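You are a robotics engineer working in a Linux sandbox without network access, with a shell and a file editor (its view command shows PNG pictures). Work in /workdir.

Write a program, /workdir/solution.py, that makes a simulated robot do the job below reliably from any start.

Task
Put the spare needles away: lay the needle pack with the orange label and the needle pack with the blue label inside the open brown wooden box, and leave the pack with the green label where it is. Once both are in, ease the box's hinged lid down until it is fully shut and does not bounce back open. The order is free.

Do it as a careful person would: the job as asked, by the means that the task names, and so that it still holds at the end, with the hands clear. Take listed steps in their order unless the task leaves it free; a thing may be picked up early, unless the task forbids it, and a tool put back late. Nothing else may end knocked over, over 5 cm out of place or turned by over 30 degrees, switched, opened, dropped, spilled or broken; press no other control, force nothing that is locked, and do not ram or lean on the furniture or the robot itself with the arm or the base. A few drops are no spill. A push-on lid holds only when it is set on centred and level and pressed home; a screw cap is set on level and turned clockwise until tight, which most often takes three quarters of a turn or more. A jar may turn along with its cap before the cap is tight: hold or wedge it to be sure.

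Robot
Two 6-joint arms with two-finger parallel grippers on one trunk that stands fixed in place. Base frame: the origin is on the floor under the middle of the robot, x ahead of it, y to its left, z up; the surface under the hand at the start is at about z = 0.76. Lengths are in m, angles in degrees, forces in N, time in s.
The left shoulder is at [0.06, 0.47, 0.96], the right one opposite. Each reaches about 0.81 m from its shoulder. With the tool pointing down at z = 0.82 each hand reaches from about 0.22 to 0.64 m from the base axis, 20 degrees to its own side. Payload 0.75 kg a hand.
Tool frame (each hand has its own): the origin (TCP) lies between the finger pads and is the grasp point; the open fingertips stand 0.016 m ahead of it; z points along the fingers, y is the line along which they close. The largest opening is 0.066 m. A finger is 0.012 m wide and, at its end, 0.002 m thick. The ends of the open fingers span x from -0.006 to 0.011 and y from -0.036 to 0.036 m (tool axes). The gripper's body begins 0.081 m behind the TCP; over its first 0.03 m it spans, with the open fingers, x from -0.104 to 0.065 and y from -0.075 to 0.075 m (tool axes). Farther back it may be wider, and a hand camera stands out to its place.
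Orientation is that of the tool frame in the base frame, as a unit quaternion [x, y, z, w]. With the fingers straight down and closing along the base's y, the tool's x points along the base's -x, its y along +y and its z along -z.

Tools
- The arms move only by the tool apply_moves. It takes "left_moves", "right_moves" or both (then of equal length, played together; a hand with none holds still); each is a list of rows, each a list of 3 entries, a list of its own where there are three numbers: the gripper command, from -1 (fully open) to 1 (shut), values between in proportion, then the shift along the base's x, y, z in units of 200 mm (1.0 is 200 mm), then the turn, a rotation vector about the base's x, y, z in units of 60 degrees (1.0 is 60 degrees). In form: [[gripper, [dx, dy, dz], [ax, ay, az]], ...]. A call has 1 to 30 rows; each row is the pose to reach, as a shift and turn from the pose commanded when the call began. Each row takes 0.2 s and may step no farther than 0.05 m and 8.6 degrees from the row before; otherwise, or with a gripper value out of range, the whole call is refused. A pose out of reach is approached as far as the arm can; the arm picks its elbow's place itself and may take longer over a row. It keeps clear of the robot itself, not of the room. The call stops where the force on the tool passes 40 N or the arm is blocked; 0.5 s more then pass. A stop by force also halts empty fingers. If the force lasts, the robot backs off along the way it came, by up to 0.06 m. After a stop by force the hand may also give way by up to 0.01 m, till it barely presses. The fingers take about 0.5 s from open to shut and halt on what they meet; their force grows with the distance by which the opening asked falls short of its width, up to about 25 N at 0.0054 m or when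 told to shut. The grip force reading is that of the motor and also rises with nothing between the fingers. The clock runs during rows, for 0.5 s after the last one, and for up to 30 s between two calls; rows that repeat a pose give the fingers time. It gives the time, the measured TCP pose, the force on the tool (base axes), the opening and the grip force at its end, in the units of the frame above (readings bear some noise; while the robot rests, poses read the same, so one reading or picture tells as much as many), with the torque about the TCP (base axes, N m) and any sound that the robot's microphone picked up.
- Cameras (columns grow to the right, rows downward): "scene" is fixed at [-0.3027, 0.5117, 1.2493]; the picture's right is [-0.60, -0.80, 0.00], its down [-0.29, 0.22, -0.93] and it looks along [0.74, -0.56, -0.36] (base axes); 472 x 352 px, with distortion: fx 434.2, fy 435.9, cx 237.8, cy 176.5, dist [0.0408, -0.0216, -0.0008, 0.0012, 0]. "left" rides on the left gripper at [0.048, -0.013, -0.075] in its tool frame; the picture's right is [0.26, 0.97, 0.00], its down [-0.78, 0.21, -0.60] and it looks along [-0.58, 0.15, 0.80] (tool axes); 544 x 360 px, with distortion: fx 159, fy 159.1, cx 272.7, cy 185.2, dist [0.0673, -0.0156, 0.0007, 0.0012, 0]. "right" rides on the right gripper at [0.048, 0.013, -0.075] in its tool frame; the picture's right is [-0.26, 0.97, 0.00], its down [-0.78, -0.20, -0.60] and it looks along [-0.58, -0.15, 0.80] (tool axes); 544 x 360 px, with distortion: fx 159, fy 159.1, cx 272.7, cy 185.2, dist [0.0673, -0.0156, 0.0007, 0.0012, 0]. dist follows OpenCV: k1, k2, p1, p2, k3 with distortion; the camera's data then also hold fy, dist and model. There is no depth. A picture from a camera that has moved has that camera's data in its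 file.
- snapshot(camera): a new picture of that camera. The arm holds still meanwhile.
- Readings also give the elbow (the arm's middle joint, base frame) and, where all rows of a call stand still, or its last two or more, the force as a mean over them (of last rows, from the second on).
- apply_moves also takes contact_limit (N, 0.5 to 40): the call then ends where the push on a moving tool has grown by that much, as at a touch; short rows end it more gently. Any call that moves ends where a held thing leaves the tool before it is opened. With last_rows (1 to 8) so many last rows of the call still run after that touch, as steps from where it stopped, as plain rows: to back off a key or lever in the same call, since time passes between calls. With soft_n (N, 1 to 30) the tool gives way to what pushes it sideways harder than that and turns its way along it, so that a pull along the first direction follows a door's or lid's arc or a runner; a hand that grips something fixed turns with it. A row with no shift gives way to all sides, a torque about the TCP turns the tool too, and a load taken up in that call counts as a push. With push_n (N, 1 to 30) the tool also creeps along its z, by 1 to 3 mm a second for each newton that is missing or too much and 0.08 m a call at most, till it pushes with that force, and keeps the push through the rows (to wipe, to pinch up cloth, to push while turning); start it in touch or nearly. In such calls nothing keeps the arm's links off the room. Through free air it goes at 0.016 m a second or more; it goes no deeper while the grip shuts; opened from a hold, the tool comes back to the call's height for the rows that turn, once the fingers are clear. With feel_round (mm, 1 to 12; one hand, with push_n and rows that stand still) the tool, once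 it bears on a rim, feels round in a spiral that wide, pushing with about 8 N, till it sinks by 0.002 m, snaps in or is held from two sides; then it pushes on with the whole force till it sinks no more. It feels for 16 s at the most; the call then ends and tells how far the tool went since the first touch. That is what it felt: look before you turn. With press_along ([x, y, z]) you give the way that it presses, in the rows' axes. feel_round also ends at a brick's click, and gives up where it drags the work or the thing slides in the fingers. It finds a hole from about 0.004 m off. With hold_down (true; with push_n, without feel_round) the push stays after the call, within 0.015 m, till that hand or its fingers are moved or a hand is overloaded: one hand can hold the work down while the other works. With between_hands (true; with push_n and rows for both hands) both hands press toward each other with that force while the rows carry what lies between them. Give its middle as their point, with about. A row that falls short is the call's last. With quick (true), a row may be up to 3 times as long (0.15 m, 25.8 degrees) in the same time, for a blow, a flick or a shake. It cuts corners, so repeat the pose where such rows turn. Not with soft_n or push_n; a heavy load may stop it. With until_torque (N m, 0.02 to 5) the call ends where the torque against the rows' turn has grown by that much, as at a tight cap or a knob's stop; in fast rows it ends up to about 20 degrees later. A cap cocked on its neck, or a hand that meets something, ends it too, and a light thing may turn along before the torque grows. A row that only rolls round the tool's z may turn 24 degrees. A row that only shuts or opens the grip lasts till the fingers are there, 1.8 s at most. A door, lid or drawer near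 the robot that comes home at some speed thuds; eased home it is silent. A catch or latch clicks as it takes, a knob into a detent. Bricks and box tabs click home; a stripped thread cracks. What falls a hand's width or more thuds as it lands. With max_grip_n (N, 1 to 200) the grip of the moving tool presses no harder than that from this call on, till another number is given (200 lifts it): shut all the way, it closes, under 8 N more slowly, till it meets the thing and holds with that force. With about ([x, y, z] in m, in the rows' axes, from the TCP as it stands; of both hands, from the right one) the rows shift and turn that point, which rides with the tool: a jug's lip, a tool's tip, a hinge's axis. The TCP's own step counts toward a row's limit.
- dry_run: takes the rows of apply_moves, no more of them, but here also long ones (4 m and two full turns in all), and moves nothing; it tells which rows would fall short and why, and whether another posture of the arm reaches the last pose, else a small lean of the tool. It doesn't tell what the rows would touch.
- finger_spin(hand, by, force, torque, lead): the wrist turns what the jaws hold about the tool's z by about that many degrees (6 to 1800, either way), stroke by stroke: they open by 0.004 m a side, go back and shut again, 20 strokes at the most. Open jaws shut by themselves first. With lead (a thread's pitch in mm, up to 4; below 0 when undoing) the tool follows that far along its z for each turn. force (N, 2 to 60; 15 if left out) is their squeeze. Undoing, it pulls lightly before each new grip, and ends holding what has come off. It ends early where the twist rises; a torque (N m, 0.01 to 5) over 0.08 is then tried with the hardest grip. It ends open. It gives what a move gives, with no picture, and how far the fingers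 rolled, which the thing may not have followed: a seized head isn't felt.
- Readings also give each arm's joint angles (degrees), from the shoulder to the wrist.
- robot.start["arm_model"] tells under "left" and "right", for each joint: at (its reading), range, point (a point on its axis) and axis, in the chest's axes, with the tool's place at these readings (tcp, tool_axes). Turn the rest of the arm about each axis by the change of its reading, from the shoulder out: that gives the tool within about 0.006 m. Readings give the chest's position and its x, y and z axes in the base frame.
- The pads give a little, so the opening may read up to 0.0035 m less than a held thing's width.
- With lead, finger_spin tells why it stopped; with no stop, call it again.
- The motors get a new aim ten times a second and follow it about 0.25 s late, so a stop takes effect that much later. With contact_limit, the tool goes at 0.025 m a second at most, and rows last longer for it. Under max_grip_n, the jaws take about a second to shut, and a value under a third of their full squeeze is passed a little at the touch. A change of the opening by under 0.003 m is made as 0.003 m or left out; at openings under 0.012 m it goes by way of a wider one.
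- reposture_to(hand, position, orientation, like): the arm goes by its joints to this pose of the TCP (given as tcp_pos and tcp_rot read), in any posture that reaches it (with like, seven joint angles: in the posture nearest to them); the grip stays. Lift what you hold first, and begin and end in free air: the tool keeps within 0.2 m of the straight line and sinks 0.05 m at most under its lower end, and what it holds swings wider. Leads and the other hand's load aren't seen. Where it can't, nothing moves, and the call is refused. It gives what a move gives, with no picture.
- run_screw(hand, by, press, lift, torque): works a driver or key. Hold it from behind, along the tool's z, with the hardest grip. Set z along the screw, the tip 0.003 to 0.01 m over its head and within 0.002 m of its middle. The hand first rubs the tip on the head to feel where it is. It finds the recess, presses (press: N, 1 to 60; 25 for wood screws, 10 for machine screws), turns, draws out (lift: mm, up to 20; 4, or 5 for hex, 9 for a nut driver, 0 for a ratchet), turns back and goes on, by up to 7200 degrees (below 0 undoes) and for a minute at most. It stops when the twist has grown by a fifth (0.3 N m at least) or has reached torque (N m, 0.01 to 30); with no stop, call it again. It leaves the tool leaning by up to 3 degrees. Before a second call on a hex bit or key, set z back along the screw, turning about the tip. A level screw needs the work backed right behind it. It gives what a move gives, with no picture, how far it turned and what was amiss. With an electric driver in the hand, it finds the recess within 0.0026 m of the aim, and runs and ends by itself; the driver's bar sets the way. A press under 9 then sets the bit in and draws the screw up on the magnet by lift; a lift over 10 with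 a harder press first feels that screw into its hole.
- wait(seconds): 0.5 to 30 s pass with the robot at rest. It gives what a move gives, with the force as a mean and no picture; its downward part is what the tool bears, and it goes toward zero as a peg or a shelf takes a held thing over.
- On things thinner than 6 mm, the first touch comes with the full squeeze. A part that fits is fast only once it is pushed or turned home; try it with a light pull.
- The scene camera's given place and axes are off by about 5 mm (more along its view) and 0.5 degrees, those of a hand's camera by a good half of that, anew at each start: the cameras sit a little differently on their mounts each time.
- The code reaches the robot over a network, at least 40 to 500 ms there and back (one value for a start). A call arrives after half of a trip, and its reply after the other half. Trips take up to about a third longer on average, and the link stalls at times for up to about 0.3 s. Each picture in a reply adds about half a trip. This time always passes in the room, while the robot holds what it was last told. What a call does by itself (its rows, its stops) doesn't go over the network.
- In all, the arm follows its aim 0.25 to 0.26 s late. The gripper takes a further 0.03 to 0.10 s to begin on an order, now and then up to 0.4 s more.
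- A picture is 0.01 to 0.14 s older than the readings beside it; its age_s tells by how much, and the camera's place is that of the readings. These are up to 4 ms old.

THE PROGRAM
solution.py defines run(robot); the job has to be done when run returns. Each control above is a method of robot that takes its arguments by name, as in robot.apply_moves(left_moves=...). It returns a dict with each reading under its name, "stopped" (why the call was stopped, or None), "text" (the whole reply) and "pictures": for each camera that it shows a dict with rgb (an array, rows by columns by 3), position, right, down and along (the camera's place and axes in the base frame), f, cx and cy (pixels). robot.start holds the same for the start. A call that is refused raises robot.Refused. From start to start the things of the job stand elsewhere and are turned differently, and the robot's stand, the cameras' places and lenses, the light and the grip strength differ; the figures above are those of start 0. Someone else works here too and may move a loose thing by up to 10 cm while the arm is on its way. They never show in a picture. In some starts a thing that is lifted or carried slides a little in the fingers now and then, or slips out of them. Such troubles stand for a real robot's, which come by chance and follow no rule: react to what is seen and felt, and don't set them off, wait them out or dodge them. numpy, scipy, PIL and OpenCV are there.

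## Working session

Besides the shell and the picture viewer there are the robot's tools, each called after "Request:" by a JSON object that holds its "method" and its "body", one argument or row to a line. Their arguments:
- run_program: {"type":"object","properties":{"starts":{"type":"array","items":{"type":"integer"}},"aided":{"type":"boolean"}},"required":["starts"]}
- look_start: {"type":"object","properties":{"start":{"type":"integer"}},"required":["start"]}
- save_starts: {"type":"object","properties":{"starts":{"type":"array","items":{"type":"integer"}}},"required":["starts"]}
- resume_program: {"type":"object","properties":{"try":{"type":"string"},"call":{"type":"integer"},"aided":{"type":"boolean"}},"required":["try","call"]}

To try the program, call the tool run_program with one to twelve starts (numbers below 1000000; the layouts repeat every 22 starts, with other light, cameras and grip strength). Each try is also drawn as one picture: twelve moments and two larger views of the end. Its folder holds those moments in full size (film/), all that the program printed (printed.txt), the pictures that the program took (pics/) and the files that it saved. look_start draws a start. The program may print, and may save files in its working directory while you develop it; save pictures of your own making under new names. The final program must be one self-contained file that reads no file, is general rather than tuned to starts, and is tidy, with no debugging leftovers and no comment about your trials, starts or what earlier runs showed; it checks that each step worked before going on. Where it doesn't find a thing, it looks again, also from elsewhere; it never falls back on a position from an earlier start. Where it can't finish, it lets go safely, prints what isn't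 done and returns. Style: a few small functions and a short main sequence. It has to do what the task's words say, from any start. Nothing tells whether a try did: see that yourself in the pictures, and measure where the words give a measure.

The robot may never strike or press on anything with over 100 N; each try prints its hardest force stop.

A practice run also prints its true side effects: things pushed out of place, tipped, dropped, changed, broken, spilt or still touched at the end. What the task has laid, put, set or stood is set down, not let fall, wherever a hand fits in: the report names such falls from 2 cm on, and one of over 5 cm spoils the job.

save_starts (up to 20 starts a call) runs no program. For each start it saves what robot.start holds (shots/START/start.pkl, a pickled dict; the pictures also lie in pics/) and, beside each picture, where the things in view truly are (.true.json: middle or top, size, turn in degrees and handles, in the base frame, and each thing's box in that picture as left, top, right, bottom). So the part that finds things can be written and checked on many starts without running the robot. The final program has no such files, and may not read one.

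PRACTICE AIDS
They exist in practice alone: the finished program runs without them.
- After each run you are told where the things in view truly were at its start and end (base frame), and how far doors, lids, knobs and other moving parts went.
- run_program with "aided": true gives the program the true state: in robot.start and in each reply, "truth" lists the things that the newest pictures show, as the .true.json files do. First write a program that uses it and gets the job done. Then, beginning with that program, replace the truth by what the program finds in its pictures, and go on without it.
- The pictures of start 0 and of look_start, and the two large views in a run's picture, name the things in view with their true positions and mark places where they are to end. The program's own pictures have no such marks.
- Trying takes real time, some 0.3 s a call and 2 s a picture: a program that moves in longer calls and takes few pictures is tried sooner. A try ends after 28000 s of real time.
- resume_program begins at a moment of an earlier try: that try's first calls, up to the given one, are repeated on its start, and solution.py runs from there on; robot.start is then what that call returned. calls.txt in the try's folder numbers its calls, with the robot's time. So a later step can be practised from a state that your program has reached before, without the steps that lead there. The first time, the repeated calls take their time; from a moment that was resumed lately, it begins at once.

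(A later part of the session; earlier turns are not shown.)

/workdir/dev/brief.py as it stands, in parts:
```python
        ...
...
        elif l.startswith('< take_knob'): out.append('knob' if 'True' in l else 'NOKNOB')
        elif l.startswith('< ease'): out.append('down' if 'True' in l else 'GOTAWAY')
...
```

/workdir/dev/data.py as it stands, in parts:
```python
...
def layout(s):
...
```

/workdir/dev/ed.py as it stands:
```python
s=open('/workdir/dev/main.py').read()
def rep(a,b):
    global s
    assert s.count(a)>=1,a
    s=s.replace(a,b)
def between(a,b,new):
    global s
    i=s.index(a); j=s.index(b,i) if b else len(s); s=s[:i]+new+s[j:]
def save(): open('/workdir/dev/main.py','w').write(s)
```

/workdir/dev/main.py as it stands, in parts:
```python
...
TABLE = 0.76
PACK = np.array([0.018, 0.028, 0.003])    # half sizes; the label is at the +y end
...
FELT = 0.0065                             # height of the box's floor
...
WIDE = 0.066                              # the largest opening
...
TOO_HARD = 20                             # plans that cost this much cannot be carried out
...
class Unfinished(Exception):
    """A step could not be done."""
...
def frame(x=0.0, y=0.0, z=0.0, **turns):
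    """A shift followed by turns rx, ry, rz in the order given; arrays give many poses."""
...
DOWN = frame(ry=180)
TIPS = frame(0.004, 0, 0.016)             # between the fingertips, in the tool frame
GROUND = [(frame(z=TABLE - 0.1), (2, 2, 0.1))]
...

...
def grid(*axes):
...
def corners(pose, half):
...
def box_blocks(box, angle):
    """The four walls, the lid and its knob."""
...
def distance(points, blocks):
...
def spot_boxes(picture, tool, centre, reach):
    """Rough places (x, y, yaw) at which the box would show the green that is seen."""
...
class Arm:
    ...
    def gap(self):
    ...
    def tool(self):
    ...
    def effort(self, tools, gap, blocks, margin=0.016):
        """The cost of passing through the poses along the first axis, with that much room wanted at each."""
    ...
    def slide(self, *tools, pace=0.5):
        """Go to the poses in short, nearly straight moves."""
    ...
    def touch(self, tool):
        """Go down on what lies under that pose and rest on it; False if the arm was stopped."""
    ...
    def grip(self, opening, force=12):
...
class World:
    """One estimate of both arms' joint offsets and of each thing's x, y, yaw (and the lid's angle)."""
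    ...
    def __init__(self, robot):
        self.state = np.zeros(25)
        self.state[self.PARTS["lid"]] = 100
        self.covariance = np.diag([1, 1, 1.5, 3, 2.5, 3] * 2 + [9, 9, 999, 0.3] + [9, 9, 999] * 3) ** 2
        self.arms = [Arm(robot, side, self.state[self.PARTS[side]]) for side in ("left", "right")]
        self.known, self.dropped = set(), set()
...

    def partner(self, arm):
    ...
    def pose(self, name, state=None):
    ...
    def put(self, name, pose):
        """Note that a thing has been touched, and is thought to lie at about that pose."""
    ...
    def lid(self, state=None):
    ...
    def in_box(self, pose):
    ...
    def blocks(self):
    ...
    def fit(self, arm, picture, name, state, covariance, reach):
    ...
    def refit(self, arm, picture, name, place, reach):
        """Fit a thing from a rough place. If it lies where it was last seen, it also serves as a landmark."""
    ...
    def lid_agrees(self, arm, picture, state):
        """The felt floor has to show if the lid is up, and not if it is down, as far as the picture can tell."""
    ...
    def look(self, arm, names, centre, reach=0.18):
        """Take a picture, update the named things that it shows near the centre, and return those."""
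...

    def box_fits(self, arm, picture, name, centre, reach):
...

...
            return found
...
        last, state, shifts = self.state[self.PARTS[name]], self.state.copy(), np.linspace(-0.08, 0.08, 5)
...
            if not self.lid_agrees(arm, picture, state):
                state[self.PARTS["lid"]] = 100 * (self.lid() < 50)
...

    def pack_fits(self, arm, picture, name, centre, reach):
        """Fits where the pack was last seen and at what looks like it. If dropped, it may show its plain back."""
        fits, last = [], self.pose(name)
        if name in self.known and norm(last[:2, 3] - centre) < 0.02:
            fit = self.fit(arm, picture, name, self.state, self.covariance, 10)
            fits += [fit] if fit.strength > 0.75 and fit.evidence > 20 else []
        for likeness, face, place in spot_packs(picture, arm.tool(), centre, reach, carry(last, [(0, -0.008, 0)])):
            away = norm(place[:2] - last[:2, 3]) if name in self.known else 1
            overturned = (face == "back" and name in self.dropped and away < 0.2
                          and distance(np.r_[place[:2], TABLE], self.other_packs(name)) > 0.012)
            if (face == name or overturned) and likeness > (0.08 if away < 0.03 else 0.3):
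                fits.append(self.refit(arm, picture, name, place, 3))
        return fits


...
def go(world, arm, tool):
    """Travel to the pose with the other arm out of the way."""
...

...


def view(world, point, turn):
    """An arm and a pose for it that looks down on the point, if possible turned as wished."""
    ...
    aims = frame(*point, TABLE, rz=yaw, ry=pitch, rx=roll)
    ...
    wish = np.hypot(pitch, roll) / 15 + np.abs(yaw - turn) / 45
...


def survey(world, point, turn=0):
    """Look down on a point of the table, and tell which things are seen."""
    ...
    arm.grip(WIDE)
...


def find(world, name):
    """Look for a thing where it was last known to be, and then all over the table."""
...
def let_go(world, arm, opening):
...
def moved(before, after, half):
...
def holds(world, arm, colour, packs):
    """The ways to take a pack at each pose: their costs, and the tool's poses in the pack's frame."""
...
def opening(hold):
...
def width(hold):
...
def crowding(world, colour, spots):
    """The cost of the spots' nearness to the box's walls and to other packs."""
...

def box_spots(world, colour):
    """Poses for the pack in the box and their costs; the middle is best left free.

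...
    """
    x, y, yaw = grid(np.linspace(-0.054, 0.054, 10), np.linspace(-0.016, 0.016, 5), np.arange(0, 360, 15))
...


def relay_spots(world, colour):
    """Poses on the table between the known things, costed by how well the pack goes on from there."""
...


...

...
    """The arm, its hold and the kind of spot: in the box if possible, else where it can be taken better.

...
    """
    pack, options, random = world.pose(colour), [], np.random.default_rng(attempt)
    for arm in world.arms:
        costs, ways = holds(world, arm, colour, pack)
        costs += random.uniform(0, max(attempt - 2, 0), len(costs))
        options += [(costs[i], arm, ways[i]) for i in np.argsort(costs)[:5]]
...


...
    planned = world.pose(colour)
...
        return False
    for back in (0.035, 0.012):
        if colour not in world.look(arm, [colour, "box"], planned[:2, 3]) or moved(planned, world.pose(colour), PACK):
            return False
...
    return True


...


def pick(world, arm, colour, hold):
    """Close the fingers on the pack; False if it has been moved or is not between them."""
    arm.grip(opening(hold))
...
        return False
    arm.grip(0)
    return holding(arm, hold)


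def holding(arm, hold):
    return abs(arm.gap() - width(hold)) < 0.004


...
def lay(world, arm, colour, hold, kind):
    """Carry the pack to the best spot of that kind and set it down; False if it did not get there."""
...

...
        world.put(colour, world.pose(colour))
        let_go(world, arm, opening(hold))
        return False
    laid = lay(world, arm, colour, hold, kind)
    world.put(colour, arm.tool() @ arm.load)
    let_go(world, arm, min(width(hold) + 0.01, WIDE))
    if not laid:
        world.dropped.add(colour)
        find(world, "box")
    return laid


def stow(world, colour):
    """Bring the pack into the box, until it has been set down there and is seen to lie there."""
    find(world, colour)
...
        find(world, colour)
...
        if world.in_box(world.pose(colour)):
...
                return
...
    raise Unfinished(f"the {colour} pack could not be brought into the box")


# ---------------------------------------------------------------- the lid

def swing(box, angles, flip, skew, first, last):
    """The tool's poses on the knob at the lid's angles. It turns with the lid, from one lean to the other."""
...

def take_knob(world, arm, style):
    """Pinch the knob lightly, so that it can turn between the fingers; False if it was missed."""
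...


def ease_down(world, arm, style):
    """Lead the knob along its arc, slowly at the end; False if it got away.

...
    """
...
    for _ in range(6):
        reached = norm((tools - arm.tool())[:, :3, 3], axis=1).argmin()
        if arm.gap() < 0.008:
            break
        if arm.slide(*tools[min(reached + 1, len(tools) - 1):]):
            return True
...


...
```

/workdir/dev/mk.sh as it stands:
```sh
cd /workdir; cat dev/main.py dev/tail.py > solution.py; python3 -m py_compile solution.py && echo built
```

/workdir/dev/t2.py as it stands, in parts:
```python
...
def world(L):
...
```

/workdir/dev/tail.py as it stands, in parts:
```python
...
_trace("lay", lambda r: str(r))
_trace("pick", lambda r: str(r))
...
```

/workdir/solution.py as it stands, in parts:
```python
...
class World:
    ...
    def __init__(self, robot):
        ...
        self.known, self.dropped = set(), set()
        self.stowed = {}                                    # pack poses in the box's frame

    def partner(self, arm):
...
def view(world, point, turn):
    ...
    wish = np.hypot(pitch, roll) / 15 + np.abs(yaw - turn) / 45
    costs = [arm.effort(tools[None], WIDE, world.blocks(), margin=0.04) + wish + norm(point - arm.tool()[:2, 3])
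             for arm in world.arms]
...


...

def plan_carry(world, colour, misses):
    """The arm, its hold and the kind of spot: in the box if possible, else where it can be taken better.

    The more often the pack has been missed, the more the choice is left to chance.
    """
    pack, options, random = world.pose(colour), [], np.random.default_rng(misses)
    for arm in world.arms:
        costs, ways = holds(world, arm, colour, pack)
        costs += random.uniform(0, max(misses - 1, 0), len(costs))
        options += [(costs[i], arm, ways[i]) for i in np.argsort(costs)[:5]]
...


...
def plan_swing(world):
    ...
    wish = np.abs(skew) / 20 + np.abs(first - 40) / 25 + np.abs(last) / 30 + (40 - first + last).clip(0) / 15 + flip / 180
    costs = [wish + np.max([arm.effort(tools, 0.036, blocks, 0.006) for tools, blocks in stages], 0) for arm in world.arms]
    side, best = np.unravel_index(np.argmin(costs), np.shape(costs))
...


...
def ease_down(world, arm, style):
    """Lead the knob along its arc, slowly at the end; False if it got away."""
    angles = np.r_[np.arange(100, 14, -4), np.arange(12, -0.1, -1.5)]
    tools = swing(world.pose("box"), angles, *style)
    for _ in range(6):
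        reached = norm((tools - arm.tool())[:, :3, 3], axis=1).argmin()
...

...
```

```bash
cd /workdir && for s in 20 38 10; do grep "^!\|TEXT\|plan_swing " runs/018_start$s/log.txt | cut -c1-220; done
```

```text
< plan_swing left [0, 0, 40, 0]
!  100 lid 99.7 hinge moved [-0.0, 0.0, 0.0] knob [0.0, 0.038, 0.096] tool [0.001, 0.04, 0.093] gap 0.0138 2.9 F [-0.1, -4.7, 4.4]
!  88.0 lid 86.2 hinge moved [-0.001, 0.003, 0.001] knob [-0.002, 0.017, 0.103] tool [-0.001, 0.021, 0.097] gap 0.0135 2.0 F [-0.5, 0.5, -9.9]
!  76.0 lid 79.6 hinge moved [-0.0, 0.0, 0.012] knob [0.0, -0.008, 0.115] tool [-0.0, -0.003, 0.109] gap 0.0135 2.4 F [-10.3, 15.6, -3.6]
!  64.0 lid 65.6 hinge moved [0.001, -0.0, 0.01] knob [0.002, -0.031, 0.108] tool [-0.0, -0.024, 0.102] gap 0.0135 2.1 F [-13.1, 15.1, -4.2]
!  52.0 lid 56.9 hinge moved [0.001, -0.011, 0.006] knob [0.002, -0.052, 0.1] tool [-0.001, -0.045, 0.094] gap 0.0138 2.9 F [-13.9, 14.4, -4.3]
!  40.0 lid 48.2 hinge moved [0.001, -0.021, 0.001] knob [0.002, -0.072, 0.09] tool [-0.0, -0.063, 0.084] gap 0.0138 2.6 F [-11.8, 10.9, 0.5]
!  28.0 lid 34.7 hinge moved [0.002, -0.021, 0.0] knob [0.003, -0.093, 0.076] tool [-0.0, -0.081, 0.069] gap 0.0135 1.8 F [-14.1, 12.1, 0.4]
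!  16.0 lid 20.5 hinge moved [0.003, -0.019, 0.0] knob [0.005, -0.106, 0.056] tool [0.001, -0.091, 0.049] gap 0.0135 2.5 F [-13.9, 11.3, 1.7]
!  9.0 lid 13.9 hinge moved [0.003, -0.019, 0.0] knob [0.004, -0.112, 0.046] tool [0.0, -0.097, 0.039] gap 0.0138 2.5 F [-12.8, 11.4, 1.9]
!  4.5 lid 8.7 hinge moved [0.003, -0.019, 0.0] knob [0.004, -0.116, 0.037] tool [0.001, -0.1, 0.03] gap 0.0138 2.7 F [-11.5, 11.0, 1.5]
!  0.0 lid 3.9 hinge moved [0.004, -0.018, 0.0] knob [0.004, -0.118, 0.029] tool [-0.0, -0.101, 0.022] gap 0.0138 2.8 F [-13.0, 12.7, 2.7]
      TEXT heard: click
!  pressed lid -0.0 hinge moved [0.001, -0.02, 0.0] knob [0.0, -0.121, 0.022] tool [-0.003, -0.105, 0.016] gap 0.0138 2.5 F [-5.0, 5.0, 7.8]
< plan_swing left [180, 0, 15, -20]
!  100 lid 99.7 hinge moved [0.0, 0.0, 0.0] knob [-0.0, 0.039, 0.096] tool [-0.002, 0.038, 0.097] gap 0.0159 2.8 F [5.7, -8.8, 0.0]
!  88.0 lid 87.5 hinge moved [0.001, 0.0, 0.0] knob [0.001, 0.018, 0.102] tool [-0.0, 0.019, 0.104] gap 0.0159 3.1 F [12.6, -18.2, -0.4]
!  76.0 lid 75.2 hinge moved [0.002, 0.001, 0.0] knob [0.001, -0.004, 0.104] tool [0.0, -0.002, 0.105] gap 0.0159 3.2 F [12.3, -15.5, -1.3]
!  64.0 lid 62.5 hinge moved [0.002, 0.001, 0.0] knob [0.001, -0.026, 0.1] tool [0.001, -0.024, 0.102] gap 0.0159 2.7 F [10.0, -14.8, -3.5]
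!  52.0 lid 50.2 hinge moved [0.001, 0.001, 0.0] knob [-0.0, -0.048, 0.092] tool [0.001, -0.045, 0.095] gap 0.0159 2.6 F [8.8, -14.4, -3.3]
!  40.0 lid 38.5 hinge moved [-0.001, -0.0, 0.0] knob [-0.002, -0.065, 0.08] tool [-0.0, -0.063, 0.083] gap 0.0159 3.4 F [9.0, -14.2, -4.2]
!  28.0 lid 26.9 hinge moved [-0.002, -0.001, 0.0] knob [-0.002, -0.081, 0.065] tool [-0.0, -0.079, 0.068] gap 0.0159 3.3 F [8.0, -13.1, -4.2]
!  16.0 lid 15.5 hinge moved [-0.002, -0.002, 0.0] knob [-0.002, -0.094, 0.048] tool [-0.001, -0.091, 0.052] gap 0.0159 2.5 F [-2.1, -0.1, 7.3]
!  9.0 lid 8.3 hinge moved [-0.002, -0.002, 0.0] knob [-0.003, -0.098, 0.036] tool [-0.0, -0.096, 0.039] gap 0.0159 2.9 F [0.5, -1.7, 8.5]
!  4.5 lid 3.4 hinge moved [-0.002, -0.002, 0.0] knob [-0.002, -0.102, 0.028] tool [-0.0, -0.099, 0.031] gap 0.0159 3.0 F [3.2, -0.3, 8.3]
!  0.0 lid 2.0 hinge moved [-0.002, -0.002, 0.0] knob [-0.002, -0.102, 0.026] tool [-0.0, -0.1, 0.025] gap 0.0159 3.0 F [1.4, -3.3, 10.1]
      TEXT heard: click
!  pressed lid -0.0 hinge moved [-0.002, -0.002, 0.001] knob [-0.002, -0.103, 0.022] tool [-0.0, -0.1, 0.021] gap 0.0156 2.4 F [1.7, -2.7, 1.0]
< plan_swing left [0, 0, 40, 0]
!  100 lid 98.7 hinge moved [0.0, 0.0, 0.0] knob [0.0, 0.037, 0.097] tool [-0.0, 0.037, 0.097] gap 0.0133 3.9 F [-2.5, 5.0, 3.9]
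!  88.0 lid 90.3 hinge moved [0.0, 0.0, 0.0] knob [0.0, 0.023, 0.101] tool [0.001, 0.022, 0.101] gap 0.013 3.1 F [-6.2, 14.7, 0.7]
!  76.0 lid 75.3 hinge moved [-0.003, 0.001, 0.0] knob [-0.002, -0.004, 0.104] tool [-0.001, -0.003, 0.103] gap 0.013 2.5 F [-7.7, 14.7, -0.3]
!  64.0 lid 63.8 hinge moved [-0.003, 0.001, 0.0] knob [-0.002, -0.023, 0.101] tool [-0.001, -0.023, 0.101] gap 0.0126 2.8 F [-9.6, 18.0, -1.8]
!  52.0 lid 49.6 hinge moved [-0.003, 0.001, 0.0] knob [-0.002, -0.047, 0.091] tool [-0.0, -0.044, 0.092] gap 0.0126 2.9 F [-11.5, 20.1, -1.3]
!  40.0 lid 37.0 hinge moved [-0.003, 0.0, 0.0] knob [-0.003, -0.068, 0.078] tool [-0.001, -0.062, 0.081] gap 0.013 3.6 F [-13.3, 22.8, -2.9]
!  28.0 lid 25.1 hinge moved [-0.002, -0.002, 0.0] knob [-0.002, -0.084, 0.063] tool [-0.001, -0.078, 0.067] gap 0.0133 4.0 F [-13.5, 21.0, 0.2]
!  16.0 lid 11.1 hinge moved [-0.001, -0.004, 0.0] knob [-0.001, -0.099, 0.041] tool [0.0, -0.091, 0.048] gap 0.013 3.6 F [-15.5, 24.6, 0.6]
!  9.0 lid 4.4 hinge moved [-0.002, -0.006, 0.0] knob [-0.003, -0.106, 0.03] tool [-0.0, -0.098, 0.038] gap 0.013 3.2 F [-15.8, 25.7, 0.3]
!  4.5 lid 2.4 hinge moved [-0.002, -0.009, 0.0] knob [-0.002, -0.11, 0.026] tool [-0.0, -0.101, 0.034] gap 0.0119 7.5 F [-15.4, 24.5, 1.4]
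      TEXT heard: click
!  0.0 lid -0.0 hinge moved [-0.002, -0.011, 0.001] knob [-0.003, -0.112, 0.022] tool [0.0, -0.102, 0.03] gap 0.0115 0.9 F [-16.1, 25.5, 8.7]
!  pressed lid -0.0 hinge moved [-0.002, -0.011, 0.0] knob [-0.003, -0.112, 0.022] tool [0.0, -0.102, 0.031] gap 0.0115 1.8 F [-9.7, 12.7, 5.7]
```

```bash
cd /workdir && cp dev/main.py dev/main_v7.py && python3 - <<'E'
import sys; sys.path.insert(0,'dev')
from ed import *
between('    def box_fits(','    def pack_fits(','''    def box_fits(self, arm, picture, name, centre, reach):
        """Fits wherever the felt shows, where the box was last seen, and, if in doubt, all around there."""
        def afresh(places, pixels):
            fits = [self.refit(arm, picture, name, place, pixels) for place in places]
            return [fit for fit in fits if fit.evidence > 20 and self.lid_agrees(arm, picture, fit.state)]

        found = afresh(spot_boxes(picture, arm.tool(), centre, reach), 6)
        if name not in self.known:
            return found
        followed = [self.fit(arm, picture, name, self.state, self.covariance, pixels) for pixels in (22, 10)]
        last, state, shifts = self.state[self.PARTS[name]], self.state.copy(), np.linspace(-0.08, 0.08, 5)
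        if not found and norm(last[:2] - centre) < 0.07:
            if not self.lid_agrees(arm, picture, state):
                state[self.PARTS["lid"]] = 100 * (self.lid() < 50)
                followed.append(self.fit(arm, picture, name, state, self.covariance, 22))
            if max(fit.strength for fit in followed) < 0.66:
                found = afresh(last + np.transpose(grid(shifts, shifts, [0])), 20)
        return followed + found

''')
rep('''        self.stowed = {}                                    # pack poses in the box's frame
''','''        self.stowed, self.landings = {}, {}                 # where packs lie, and where they fell, in the box's frame
''')
between('def box_spots(','def relay_spots(','''def box_spots(world, colour):
    """Poses for the pack in the box and their costs; the middle is best left free.

    A pack that fell in is laid anew away from where it landed, if need be on top of the other one.
    """
    x, y, yaw = grid(np.linspace(-0.054, 0.054, 10), np.linspace(-0.016, 0.016, 5), np.arange(0, 360, 15))
    spots = frame(x, y, FELT, rz=yaw)
    costs = crowding(world, colour, world.pose("box") @ spots) + (0.045 - np.abs(x)).clip(0) / 0.015
    if colour in world.landings:
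        for other in world.stowed.values():
            spots, costs = np.vstack([spots, other @ frame(z=3 * PACK[2], rz=[0, 180])]), np.r_[costs, 0, 0]
        costs += ((0.062 - norm((spots - world.landings[colour])[:, :2, 3], axis=1)) / 0.001).clip(0, 12)
    return world.pose("box") @ spots, costs


''')
rep('''def plan_carry(world, colour, misses):''','''def plan_carry(world, colour, attempt):''')
rep('''    The more often the pack has been missed, the more the choice is left to chance.''','''    The more attempts have been made, the more the choice is left to chance.''')
rep('np.random.default_rng(misses)','np.random.default_rng(attempt)')
rep('max(misses - 1, 0)','max(attempt - 2, 0)')
between('def pick(','def holding(','''def approach(world, arm, colour, way):
    """Bring the fingertips down at the pack, steering by sight; False if it is no longer there."""
    planned = world.pose(colour)
    if not go(world, arm, planned @ way @ frame(z=-0.09)):
        return False
    for back in (0.035, 0.012):
        if colour not in world.look(arm, [colour, "box"], planned[:2, 3]) or moved(planned, world.pose(colour), PACK):
            return False
        arm.slide(world.pose(colour) @ way @ frame(z=-back))
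    arm.touch(world.pose(colour) @ way)
    return True


def nudge(world, colour):
    """Press on a pack that cannot be gripped where it lies, and slide it to where there is more room."""
    pack, steps = world.pose(colour), np.linspace(-0.036, 0.036, 9)
    shifts = frame(*grid(steps, steps))
    gripping = np.min([holds(world, arm, colour, shifts @ pack)[0].min(-1) for arm in world.arms], 0)
    shift = shifts[np.argmin(gripping + crowding(world, colour, shifts @ pack) + norm(shifts[:, :3, 3], axis=1) / 0.03)]
    turn, lean = grid(np.arange(0, 360, 30), np.arange(-30, 31, 10))
    ways = frame(z=2 * PACK[2], rz=turn, ry=lean) @ DOWN @ inv(TIPS)
    tools = np.stack([pack @ ways @ frame(z=-0.09), pack @ ways, shift @ pack @ ways])
    cost, arm, best = cheapest(world, lambda arm: arm.effort(tools, 0.012, world.blocks(), 0.01) + np.abs(lean) / 30)
    if cost < TOO_HARD:
        arm.grip(0.012)
        if approach(world, arm, colour, ways[best]):
            arm.slide(shift @ frame(z=-0.001) @ arm.tool(), pace=0.25)
            world.put(colour, shift @ world.pose(colour))
        let_go(world, arm, 0.012)


def pick(world, arm, colour, hold):
    """Close the fingers on the pack; False if it has been moved or is not between them."""
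    arm.grip(opening(hold))
    if not approach(world, arm, colour, hold):
        return False
    arm.grip(0)
    return holding(arm, hold)


''')
between('def stow(','# ---------------------------------------------------------------- the lid','''def transfer(world, colour, arm, hold, kind):
    """Pick the pack up and lay it on a spot of that kind; False if it was missed or lost."""
    if not pick(world, arm, colour, hold):
        world.put(colour, world.pose(colour))
        let_go(world, arm, opening(hold))
        return False
    laid = lay(world, arm, colour, hold, kind)
    world.put(colour, arm.tool() @ arm.load)
    let_go(world, arm, min(width(hold) + 0.01, WIDE))
    if not laid:
        world.dropped.add(colour)
        find(world, "box")
    return laid


def stow(world, colour):
    """Bring the pack into the box, until it has been set down there and is seen to lie there."""
    find(world, colour)
    for attempt in range(10):
        if world.lid() < 50:
            raise Unfinished(f"the lid is down, and the {colour} pack is not in the box")
        plan = plan_carry(world, colour, attempt)
        laid = transfer(world, colour, *plan) if plan else nudge(world, colour)
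        find(world, colour)
        place = inv(world.pose("box")) @ world.pose(colour)
        if world.in_box(world.pose(colour)):
            if laid or attempt > 5:
                world.stowed[colour] = place
                return
            world.landings.setdefault(colour, place)
    raise Unfinished(f"the {colour} pack could not be brought into the box")


''')
rep('''def view(world, point, turn):''','''def cheapest(world, costs_for):
    """Of the choices that each arm has: the lowest cost, that arm, and the choice's index."""
    costs = np.array([costs_for(arm) for arm in world.arms])
    side, best = np.unravel_index(costs.argmin(), costs.shape)
    return costs.min(), world.arms[side], best


def view(world, point, turn):''')
between('    costs = [arm.effort(tools[None], WIDE','def survey(','''    _, arm, best = cheapest(world, lambda arm: arm.effort(tools[None], WIDE, world.blocks(), margin=0.04)
                            + wish + norm(point - arm.tool()[:2, 3]))
    return arm, tools[best]


''')
between('    costs = [wish + np.max(','def take_knob(','''    cost, arm, best = cheapest(
        world, lambda arm: wish + np.max([arm.effort(tools, 0.036, blocks, 0.006) for tools, blocks in stages], 0))
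    if cost >= TOO_HARD:
        raise Unfinished("no arm can follow the lid's knob")
    return arm, np.transpose(styles)[best]


''')
rep('''    """Lead the knob along its arc, slowly at the end; False if it got away."""
    angles = np.r_[np.arange(100, 14, -4), np.arange(12, -0.1, -1.5)]
    tools = swing(world.pose("box"), angles, *style)
''','''    """Lead the knob along its arc, slowly at the end; False if it got away.

    A box whose lid would graze the robot's stand is drawn a little away from it meanwhile.
    """
    box, angles = world.pose("box"), np.r_[np.arange(100, 14, -4), np.arange(12, -0.1, -1.5)]
    overlap = -distance(corners(*box_blocks(box, 0)[4]), STAND).min()
    tools = frame(np.interp(angles, (20, 80), (max(overlap, 0), 0))) @ swing(box, angles, *style)
''')
rep('''STAND = [(frame(z=0.73), (0.2, 0.6, 0.1))]    # the robot's own''','''STAND = [(frame(z=0.73), (0.2, 0.6, 0.1))]    # the robot's own, with a margin''')
save()
E
sed -i 's/^_trace("pick", lambda r: str(r))/_trace("pick", lambda r: str(r))\n_trace("nudge", lambda r: "done")/' dev/tail.py
sed -i "s/        elif l.startswith('< take_knob')/        elif l.startswith('< nudge'): out.append('NUDGE')\n        elif l.startswith('< take_knob')/" dev/brief.py
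cat > dev/tail_x.py <<'E'

_set, _DROP = set_down, ["orange", "blue"]
def set_down(arm, tool):
    w = _W[0]; c = "blue" if w.stowed else "orange"
    if c in _DROP and w.in_box(tool):
        _DROP.remove(c); b = w.pose("box"); x = (inv(b) @ tool)[0, 3]
        arm.slide(b @ frame(np.sign(x) * 0.055 - x, 0.0, 0.08) @ inv(b) @ tool); arm.grip(0.056); return True
    return _set(arm, tool)
_W, _init = [], World.__init__
def _i(s, r): _init(s, r); _W.append(s)
World.__init__ = _i
E
export OMP_NUM_THREADS=1 OPENBLAS_NUM_THREADS=1
python3 - <<'E'
import sys; sys.path.insert(0,'dev')
import data; from main import *
for s in range(22):
    T=data.layout(s); b=frame(*T['box'][:2],TABLE,rz=T['box'][2]); c=corners(*box_blocks(b,0)[4]); print(s, round(c[:,0].min(),3), round(-distance(c,STAND).min(),3), end=' | ')
E
cat dev/main.py dev/tail.py dev/tail_x.py > solution.py && python3 -m py_compile solution.py
```

```text
0 0.278 -0.078 | 1 0.264 -0.064 | 2 0.241 -0.041 | 3 0.341 -0.141 | 4 0.265 -0.065 | 5 0.556 -0.356 | 6 0.229 -0.029 | 7 0.229 -0.029 | 8 0.273 -0.073 | 9 0.232 -0.032 | 10 0.223 -0.023 | 11 0.231 -0.031 | 12 0.31 -0.11 | 13 0.24 -0.04 | 14 0.334 -0.134 | 15 0.241 -0.041 | 16 0.175 0.024 | 17 0.307 -0.107 | 18 0.314 -0.114 | 19 0.229 -0.029 | 20 0.308 -0.108 | 21 0.292 -0.092 | 
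```

Request:
{"method": "run_program", "body": {
  "starts": [9,38],
  "aided": true
}}

```text
start 9: the program ran to its end; ended at 432 s after 163 calls; force stops 0; side effects: none; picture: runs/019_start9/film.png
truly, at the start (base frame, m): needle pack middle [0.299, -0.067, 0.763], turned -173.0 degrees; needle box top [0.326, 0.081, 0.766], turned -68.0 degrees; needle pack middle [0.371, 0.301, 0.763], turned 130.0 degrees; needle box lid middle [0.391, 0.108, 0.864], turned to 100.0 degrees (shut 0.0, open 100.0); needle box middle [0.326, 0.081, 0.782], turned -68.0 degrees; needle pack middle [0.335, -0.233, 0.763], turned -90.0 degrees; needle air button middle [0.696, -0.04, 0.983], slid to -0.0 (shut 0.0, open 0.003); red tension dial middle [0.691, -0.172, 1.026], turned to -0.0 degrees (shut -60.0, open 60.0); woven swatch middle [0.545, 0.334, 0.761], its own corners [[0.486, 0.383, 0.761], [0.479, 0.299, 0.761], [0.603, 0.285, 0.761], [0.61, 0.369, 0.761]], 100% lying open; green tension dial middle [0.691, -0.199, 1.026], turned to -0.0 degrees (shut -60.0, open 60.0); jersey swatch middle [0.54, 0.444, 0.76], its own corners [[0.475, 0.485, 0.76], [0.479, 0.4, 0.76], [0.604, 0.403, 0.76], [0.6, 0.488, 0.76]], 100% lying open; needle bar middle [0.721, -0.088, 0.927], slid to 0.0 (shut 0.0, open 0.025); yellow tension dial middle [0.691, -0.225, 1.026], turned to -0.0 degrees (shut -60.0, open 60.0); woven swatch middle [0.54, 0.219, 0.761], its own corners [[0.474, 0.259, 0.761], [0.48, 0.174, 0.761], [0.605, 0.18, 0.761], [0.599, 0.264, 0.761]], 100% lying open; front cover middle [0.617, -0.23, 0.786], turned to 90.0 degrees (shut 0.0, open 90.0); blue tension dial middle [0.691, -0.251, 1.026], turned to -0.0 degrees (shut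 -60.0, open 60.0)
truly, at the end (base frame, m): needle box top [0.325, 0.081, 0.766], turned -68.0 degrees; needle box lid middle [0.321, 0.079, 0.81], turned to -0.0 degrees (shut 0.0, open 100.0); pedal middle [0.542, -0.4, 0.797], turned to -0.0 degrees (shut 0.0, open 12.0); needle pack middle [0.335, -0.233, 0.763], turned -90.0 degrees; jersey swatch middle [0.54, 0.444, 0.76], its own corners [[0.475, 0.485, 0.76], [0.479, 0.4, 0.76], [0.604, 0.403, 0.76], [0.6, 0.488, 0.76]], 100% lying open; foot control middle [0.542, -0.4, 0.769], turned -90.0 degrees; serger plug middle [0.535, -0.585, 0.801], turned -90.0 degrees; woven swatch middle [0.545, 0.334, 0.761], its own corners [[0.486, 0.383, 0.761], [0.479, 0.299, 0.761], [0.603, 0.285, 0.761], [0.61, 0.369, 0.761]], 100% lying open; fabric offcut middle [0.545, 0.522, 0.761], its own corners [[0.497, 0.532, 0.761], [0.501, 0.508, 0.761], [0.593, 0.513, 0.761], [0.588, 0.538, 0.761]], 100% lying open; fabric offcut middle [0.544, 0.561, 0.761], its own corners [[0.5, 0.583, 0.761], [0.498, 0.558, 0.761], [0.589, 0.54, 0.761], [0.59, 0.565, 0.761]], 100% lying open; woven swatch middle [0.54, 0.219, 0.761], its own corners [[0.474, 0.259, 0.761], [0.48, 0.174, 0.761], [0.605, 0.18, 0.761], [0.599, 0.264, 0.761]], 100% lying open; tailors chalk middle [0.653, 0.435, 0.763], turned -90.0 degrees; tailors chalk middle [0.653, 0.496, 0.763], turned -60.0 degrees; tweezer leg middle [0.632, 0.288, 0.764], turned to -0.0 degrees (shut 0.0, open 5.0); tweezers middle [0.638, 0.28, 0.764], turned -90.0 degrees; needle box middle [0.325, 0.081, 0.782], turned -68.0 degrees
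truly, parts that move: needle box lid turns from 0 (shut) to 100 (open) degrees: 100 at the start, -0 to 100 on the way, -0 at the end; needle air button slides from 0 (shut) to 3 (open) mm: -0 at the start, -0 to -0 on the way, -0 at the end; red tension dial turns from -60 (shut) to 60 (open) degrees: -0 at the start, -0 to -0 on the way, -0 at the end; green tension dial turns from -60 (shut) to 60 (open) degrees: -0 at the start, -0 to -0 on the way, -0 at the end; needle bar slides from 0 (shut) to 25 (open) mm: 0 at the start, 0 to 0 on the way, 0 at the end; yellow tension dial turns from -60 (shut) to 60 (open) degrees: -0 at the start, -0 to -0 on the way, -0 at the end; front cover turns from 0 (shut) to 90 (open) degrees: 90 at the start, 90 to 90 on the way, 90 at the end; blue tension dial turns from -60 (shut) to 60 (open) degrees: -0 at the start, -0 to -0 on the way, -0 at the end

start 38: the program ran to its end; ended at 509 s after 189 calls; force stops 0; side effects: none; picture: runs/019_start38/film.png
truly, at the start (base frame, m): needle pack middle [0.428, -0.166, 0.763], turned -46.0 degrees; needle pack middle [0.249, 0.319, 0.763], turned 133.0 degrees; needle box lid middle [0.321, 0.106, 0.864], turned to 100.0 degrees (shut 0.0, open 100.0); pedal middle [0.542, -0.4, 0.797], turned to -0.0 degrees (shut 0.0, open 12.0); serger plug middle [0.535, -0.585, 0.801], turned -90.0 degrees; jersey swatch middle [0.54, 0.444, 0.76], its own corners [[0.475, 0.485, 0.76], [0.479, 0.4, 0.76], [0.604, 0.404, 0.76], [0.6, 0.488, 0.76]], 100% lying open; woven swatch middle [0.545, 0.334, 0.761], its own corners [[0.486, 0.383, 0.761], [0.479, 0.299, 0.761], [0.603, 0.285, 0.761], [0.61, 0.369, 0.761]], 100% lying open; foot control middle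 [0.542, -0.4, 0.769], turned -90.0 degrees; fabric offcut middle [0.545, 0.522, 0.761], its own corners [[0.497, 0.532, 0.761], [0.501, 0.508, 0.761], [0.593, 0.513, 0.761], [0.588, 0.538, 0.761]], 100% lying open; fabric offcut middle [0.544, 0.561, 0.761], its own corners [[0.5, 0.583, 0.761], [0.498, 0.559, 0.761], [0.588, 0.541, 0.761], [0.59, 0.565, 0.761]], 100% lying open; woven swatch middle [0.54, 0.219, 0.761], its own corners [[0.474, 0.259, 0.761], [0.48, 0.174, 0.761], [0.605, 0.18, 0.761], [0.599, 0.264, 0.761]], 100% lying open; tailors chalk middle [0.653, 0.435, 0.763], turned -90.0 degrees; tweezers middle [0.638, 0.28, 0.764], turned -90.0 degrees; tweezer leg middle [0.632, 0.288, 0.764], turned to -0.0 degrees (shut 0.0, open 5.0); tailors chalk middle [0.652, 0.496, 0.763], turned -60.0 degrees; needle pack middle [0.335, -0.23, 0.763], turned -90.0 degrees
truly, at the end (base frame, m): needle box top [0.32, 0.181, 0.766], turned -151.0 degrees; needle box lid middle [0.318, 0.185, 0.81], turned to -0.0 degrees (shut 0.0, open 100.0); pedal middle [0.542, -0.4, 0.797], turned to -0.0 degrees (shut 0.0, open 12.0); needle pack middle [0.335, -0.23, 0.763], turned -90.0 degrees; foot control middle [0.542, -0.4, 0.769], turned -90.0 degrees; jersey swatch middle [0.54, 0.444, 0.76], its own corners [[0.475, 0.485, 0.76], [0.479, 0.4, 0.76], [0.604, 0.404, 0.76], [0.6, 0.488, 0.76]], 100% lying open; serger plug middle [0.535, -0.585, 0.801], turned -90.0 degrees; needle box middle [0.32, 0.181, 0.782], turned -151.0 degrees; fabric offcut middle [0.545, 0.522, 0.761], its own corners [[0.497, 0.532, 0.761], [0.501, 0.508, 0.761], [0.593, 0.513, 0.761], [0.588, 0.538, 0.761]], 100% lying open; woven swatch middle [0.545, 0.334, 0.761], its own corners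 [[0.486, 0.383, 0.761], [0.479, 0.299, 0.761], [0.603, 0.285, 0.761], [0.61, 0.369, 0.761]], 100% lying open; fabric offcut middle [0.544, 0.561, 0.761], its own corners [[0.5, 0.583, 0.761], [0.498, 0.559, 0.761], [0.588, 0.541, 0.761], [0.59, 0.565, 0.761]], 100% lying open; woven swatch middle [0.54, 0.219, 0.761], its own corners [[0.474, 0.259, 0.761], [0.48, 0.174, 0.761], [0.605, 0.18, 0.761], [0.599, 0.264, 0.761]], 100% lying open; green tension dial middle [0.691, -0.198, 1.026], turned to -0.0 degrees (shut -60.0, open 60.0); tailors chalk middle [0.653, 0.435, 0.763], turned -90.0 degrees; tailors chalk middle [0.652, 0.496, 0.763], turned -60.0 degrees; red tension dial middle [0.691, -0.172, 1.026], turned to -0.0 degrees (shut -60.0, open 60.0)
truly, parts that move: needle box lid turns from 0 (shut) to 100 (open) degrees: 100 at the start, -0 to 100 on the way, -0 at the end; pedal turns from 0 (shut) to 12 (open) degrees: -0 at the start, -0 to -0 on the way, -0 at the end; tweezer leg turns from 0 (shut) to 5 (open) degrees: -0 at the start, -0 to -0 on the way, -0 at the end; green tension dial turns from -60 (shut) to 60 (open) degrees: -0 at the start, -0 to -0 on the way, -0 at the end; front cover turns from 0 (shut) to 90 (open) degrees: 90 at the start, 90 to 90 on the way, 90 at the end; red tension dial turns from -60 (shut) to 60 (open) degrees: -0 at the start, -0 to -0 on the way, -0 at the end; needle air button slides from 0 (shut) to 3 (open) mm: -0 at the start, -0 to -0 on the way, -0 at the end; threading lever turns from 0 (shut) to 80 (open) degrees: -0 at the start, -0 to -0 on the way, -0 at the end
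```

```bash
cd /workdir && python3 dev/brief.py 019
```

```text
019_start9 f 0l:Xo 1l:Xgo 
   ORANGE f 2r:Xo [r] 3r:Xo 4r:Xo got 5r:X LOST f 6l:Xgo f 7l:bXgo 8l:Xo 9l:Xo NUDGE f 10l:bXgo [l] 11l:Xo 12l:Xo got 13l:X laid f 14l:Xgo 
   BLUE f 15l:bXo [l] 16l:bX 17l:bX got 18l:X LOST f 19l:bXgo f 20l:bXgo 21l:bX 22l:bX NUDGE f 23l:bXgo [l] 24l:bX 25l:bX got 26l:X laid f 27l:bXgo 
   LID f 28l:bXg left [0,-15,40,0] 29l:X 30l:X knob down <left> click f 31l:Xg 
019_start38 f 0l:bX 
   ORANGE f 1l:bXo 2r:Xgo [r RELAY] 3r:o 4r:o got laid f 5r:Xgo [l] 6l:Xo 7l:Xo got 8l:X LOST f 9l:bXo f 10l:bXo 11l:Xo 12l:Xo NUDGE f 13l:bXo [l] 14l:Xo 15l:Xo got 16l:X laid f 17l:bXo 
   BLUE f 18l:bXo [l] 19l:bX 20l:bX got 21l:X LOST f 22l:bXo f 23l:bXo 24l:bX 25l:bX NUDGE f 26l:bXo [l] 27l:bX 28l:bX got 29l:X laid f 30l:bXo 
   LID f 31l:bX left [180,0,15,-20] 32l:X 33l:X knob <left> GOTAWAY f 34l:X left [0,-15,40,0] 35l:X 36l:X knob down click f 37l:X 
```

```bash
cd /workdir && sed -E 's/(box:[0-9.]+ box:[0-9.]+)( box:[0-9.]+)+/\1../' runs/019_start38/log.txt | cut -c1-250 | sed -n '/shut_lid/,$p' | grep -v "^>" ; python3 dev/looks.py 019_start38 23 26 30 32 33 34 35 36 37 c=3
```

```text
    t=420.4 apply_moves l n=3 pos [0.2578, 0.1693, 1.0092] F [-8.7, 13.0, -6.4] gap 0.066 0.0 
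  LOOK#31 left blue:1.03 blue:1.02 box:0.53 box:0.69.. seen=['blue', 'box'] blue=[0.253, 0.149, 209.23] box=[0.285, 0.163, 209.622] lid=99.7 off=[-0.3, -0.4, -0.2, -2.3, 0.1, -0.9] cpu=4.2
< plan_swing left [180, 0, 15, -20]
    t=428.0 apply_moves l n=3 pos [0.2584, 0.1684, 1.0101] F [-1.7, 2.8, 0.1] gap 0.036 0.0 
    t=431.8 apply_moves l n=15 pos [0.3523, 0.0663, 0.969] F [-18.1, 26.4, -7.8] gap 0.036 0.0 
  LOOK#32 left box:0.65 box:0.63.. seen=['box'] box=[0.285, 0.163, 209.698] lid=99.7 off=[-0.2, -1.5, -0.3, -1.8, 0.1, -0.5] cpu=1.2
    t=435.4 apply_moves l n=7 pos [0.3431, 0.0749, 0.9125] F [17.9, -25.3, 0.2] gap 0.036 0.1 
  LOOK#33 left box:0.59 box:0.64.. seen=['box'] box=[0.285, 0.163, 209.6] lid=99.7 off=[-0.1, -1.5, 0.2, -1.9, -0.3, -0.8] cpu=1.2
    t=438.3 apply_moves l n=4 pos [0.3402, 0.08, 0.8972] F [16.0, -23.6, -0.5] gap 0.036 0.1 
    t=441.2 apply_moves l n=3 pos [0.3402, 0.0801, 0.8977] F [11.6, -17.1, 0.2] gap 0.0127 4.1 
< take_knob True
    t=447.9 apply_moves l n=30 pos [0.2923, 0.1939, 0.8646] F [-0.4, -0.8, 7.8] gap 0.0125 3.8 
    t=450.7 apply_moves l n=10 pos [0.2882, 0.2034, 0.8376] F [1.5, -0.4, 1.1] gap 0.0 0.1 
      TEXT stopped in row 9 (left hand): the held thing left the tool; the commanded pose is now the measured one
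< ease_down False
    t=452.2 apply_moves l n=3 pos [0.2879, 0.2035, 0.8376] F [-4.0, 2.5, -0.7] gap 0.036 0.1 
    t=454.1 apply_moves l n=6 pos [0.2923, 0.2007, 0.9024] F [-0.3, 0.3, -11.4] gap 0.036 0.1 
    t=455.6 apply_moves l n=3 pos [0.2936, 0.201, 0.9052] F [7.3, -6.8, -5.4] gap 0.066 0.1 
    t=459.6 apply_moves l n=16 pos [0.2553, 0.1654, 1.0001] F [-7.2, 13.3, -6.2] gap 0.066 0.1 
  LOOK#34 left box:0.44 box:0.50.. seen=['box'] box=[0.298, 0.175, -149.874] lid=0.0 off=[-0.3, -1.2, 0.7, -2.6, -0.8, -0.6] cpu=3.8
< plan_swing left [0, -15, 40, 0]
    t=467.5 apply_moves l n=3 pos [0.2556, 0.1641, 1.0009] F [-3.5, 5.0, -1.4] gap 0.0352 0.0 
    t=473.2 apply_moves l n=25 pos [0.2821, 0.225, 0.9008] F [1.7, -1.8, 7.1] gap 0.0352 0.0 
  LOOK#35 left box:0.76 box:0.76 seen=['box'] box=[0.302, 0.169, -149.839] lid=0.0 off=[-0.2, -0.8, 1.5, -3.0, -3.2, -0.5] cpu=0.3
    t=475.4 apply_moves l n=5 pos [0.2837, 0.2196, 0.869] F [1.7, -1.0, 6.9] gap 0.0352 0.2 
  LOOK#36 left box:0.83 box:0.84 seen=['box'] box=[0.302, 0.168, -149.833] lid=0.0 off=[-0.2, -0.5, 1.4, -3.1, -3.6, -0.4] cpu=0.3
    t=477.6 apply_moves l n=5 pos [0.2824, 0.2206, 0.8379] F [1.7, -0.6, 6.3] gap 0.0352 0.0 
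    t=480.3 apply_moves l n=3 pos [0.2817, 0.2212, 0.8365] F [-0.2, 0.7, 5.8] gap 0.0159 4.1 
< take_knob True
    t=481.4 apply_moves l n=2 pos [0.293, 0.2208, 0.8391] F [-11.5, 10.4, 1.7] gap 0.0159 4.4 
< ease_down True
    t=482.6 apply_moves l n=3 pos [0.2932, 0.2207, 0.8379] F [-5.1, 6.4, 5.5] gap 0.0159 3.7 
    t=483.9 apply_moves l n=3 pos [0.2943, 0.2196, 0.8366] F [-0.9, -0.4, 7.7] gap 0.0159 3.8 
    t=485.2 apply_moves l n=3 pos [0.2947, 0.2192, 0.8347] F [-0.6, 0.4, 9.5] gap 0.0159 4.1 
    t=487.0 apply_moves l n=3 pos [0.2947, 0.2191, 0.8319] F [-1.6, -0.1, 10.9] gap 0.0137 2.8 
    t=488.3 apply_moves l n=3 pos [0.2947, 0.2189, 0.8307] F [-0.8, 1.6, 13.6] gap 0.0137 3.2 
    t=489.6 apply_moves l n=3 pos [0.295, 0.2191, 0.8291] F [-1.7, 0.4, 21.0] gap 0.0137 2.6 {'heard': 'click'}
      TEXT heard: click
    t=491.1 apply_moves l n=3 pos [0.295, 0.2191, 0.8291] F [-1.6, 1.9, 11.8] gap 0.0137 2.7 
    t=492.4 apply_moves l n=3 pos [0.2949, 0.2191, 0.8292] F [-2.5, 2.0, 5.7] gap 0.0137 3.0 
    t=493.9 apply_moves l n=3 pos [0.293, 0.218, 0.8293] F [-1.0, -4.3, 7.2] gap 0.0351 0.0 
    t=495.8 apply_moves l n=6 pos [0.2913, 0.2251, 0.8872] F [0.1, -0.6, -10.8] gap 0.0357 0.1 
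    t=497.3 apply_moves l n=3 pos [0.2919, 0.2245, 0.8887] F [0.9, -4.0, -8.8] gap 0.0657 0.0 
    t=503.0 apply_moves l n=25 pos [0.2707, 0.1798, 1.0108] F [1.5, -0.6, -9.9] gap 0.0657 0.0 
  LOOK#37 left box:0.87 box:0.84 seen=['box'] box=[0.321, 0.165, -152.068] lid=0.0 off=[-0.4, -1.1, 0.8, -2.7, -2.2, -0.7] cpu=2.8
    t=509.3 apply_moves l n=13 pos [0.328, 0.4348, 1.0514] F [15.0, -3.5, 2.8] gap 0.0657 0.1 
```

View /workdir/dev/a.png

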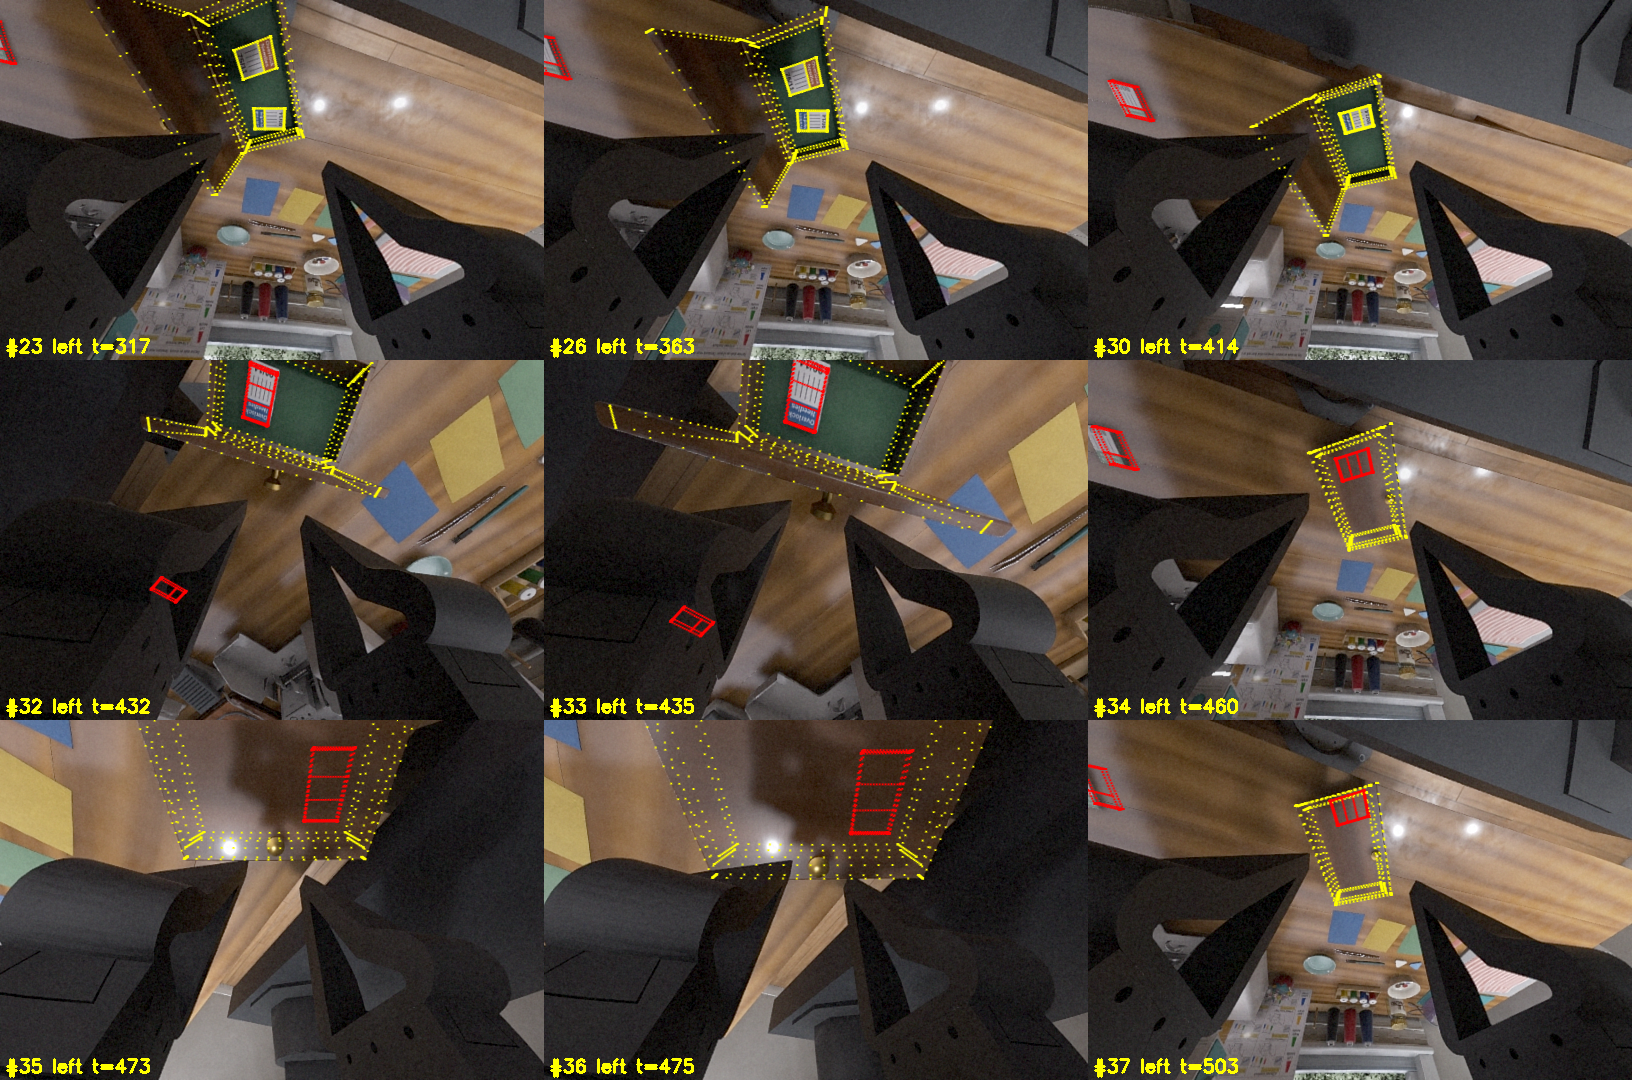

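```bash
cd /workdir && python3 - <<'E'
import sys; sys.path.insert(0,'dev')
from ed import *
rep('''    overlap = -distance(corners(*box_blocks(box, 0)[4]), STAND).min()
    tools = frame(np.interp(angles, (20, 80), (max(overlap, 0), 0))) @ swing(box, angles, *style)
''','''    away = max(-distance(corners(*box_blocks(box, 0)[4]), STAND).min() - 0.007, 0)
    tools = frame(np.interp(angles, (20, 80), (away, 0))) @ swing(box, angles, *style)
''')
rep('''        if arm.gap() < 0.008:
            break
''','''        if arm.gap() < 0.008:
            return angles[reached] < 6
''')
rep('False if it got away.','False if it got away too early.')
save()
E
bash dev/mk.sh
```

```text
built
```

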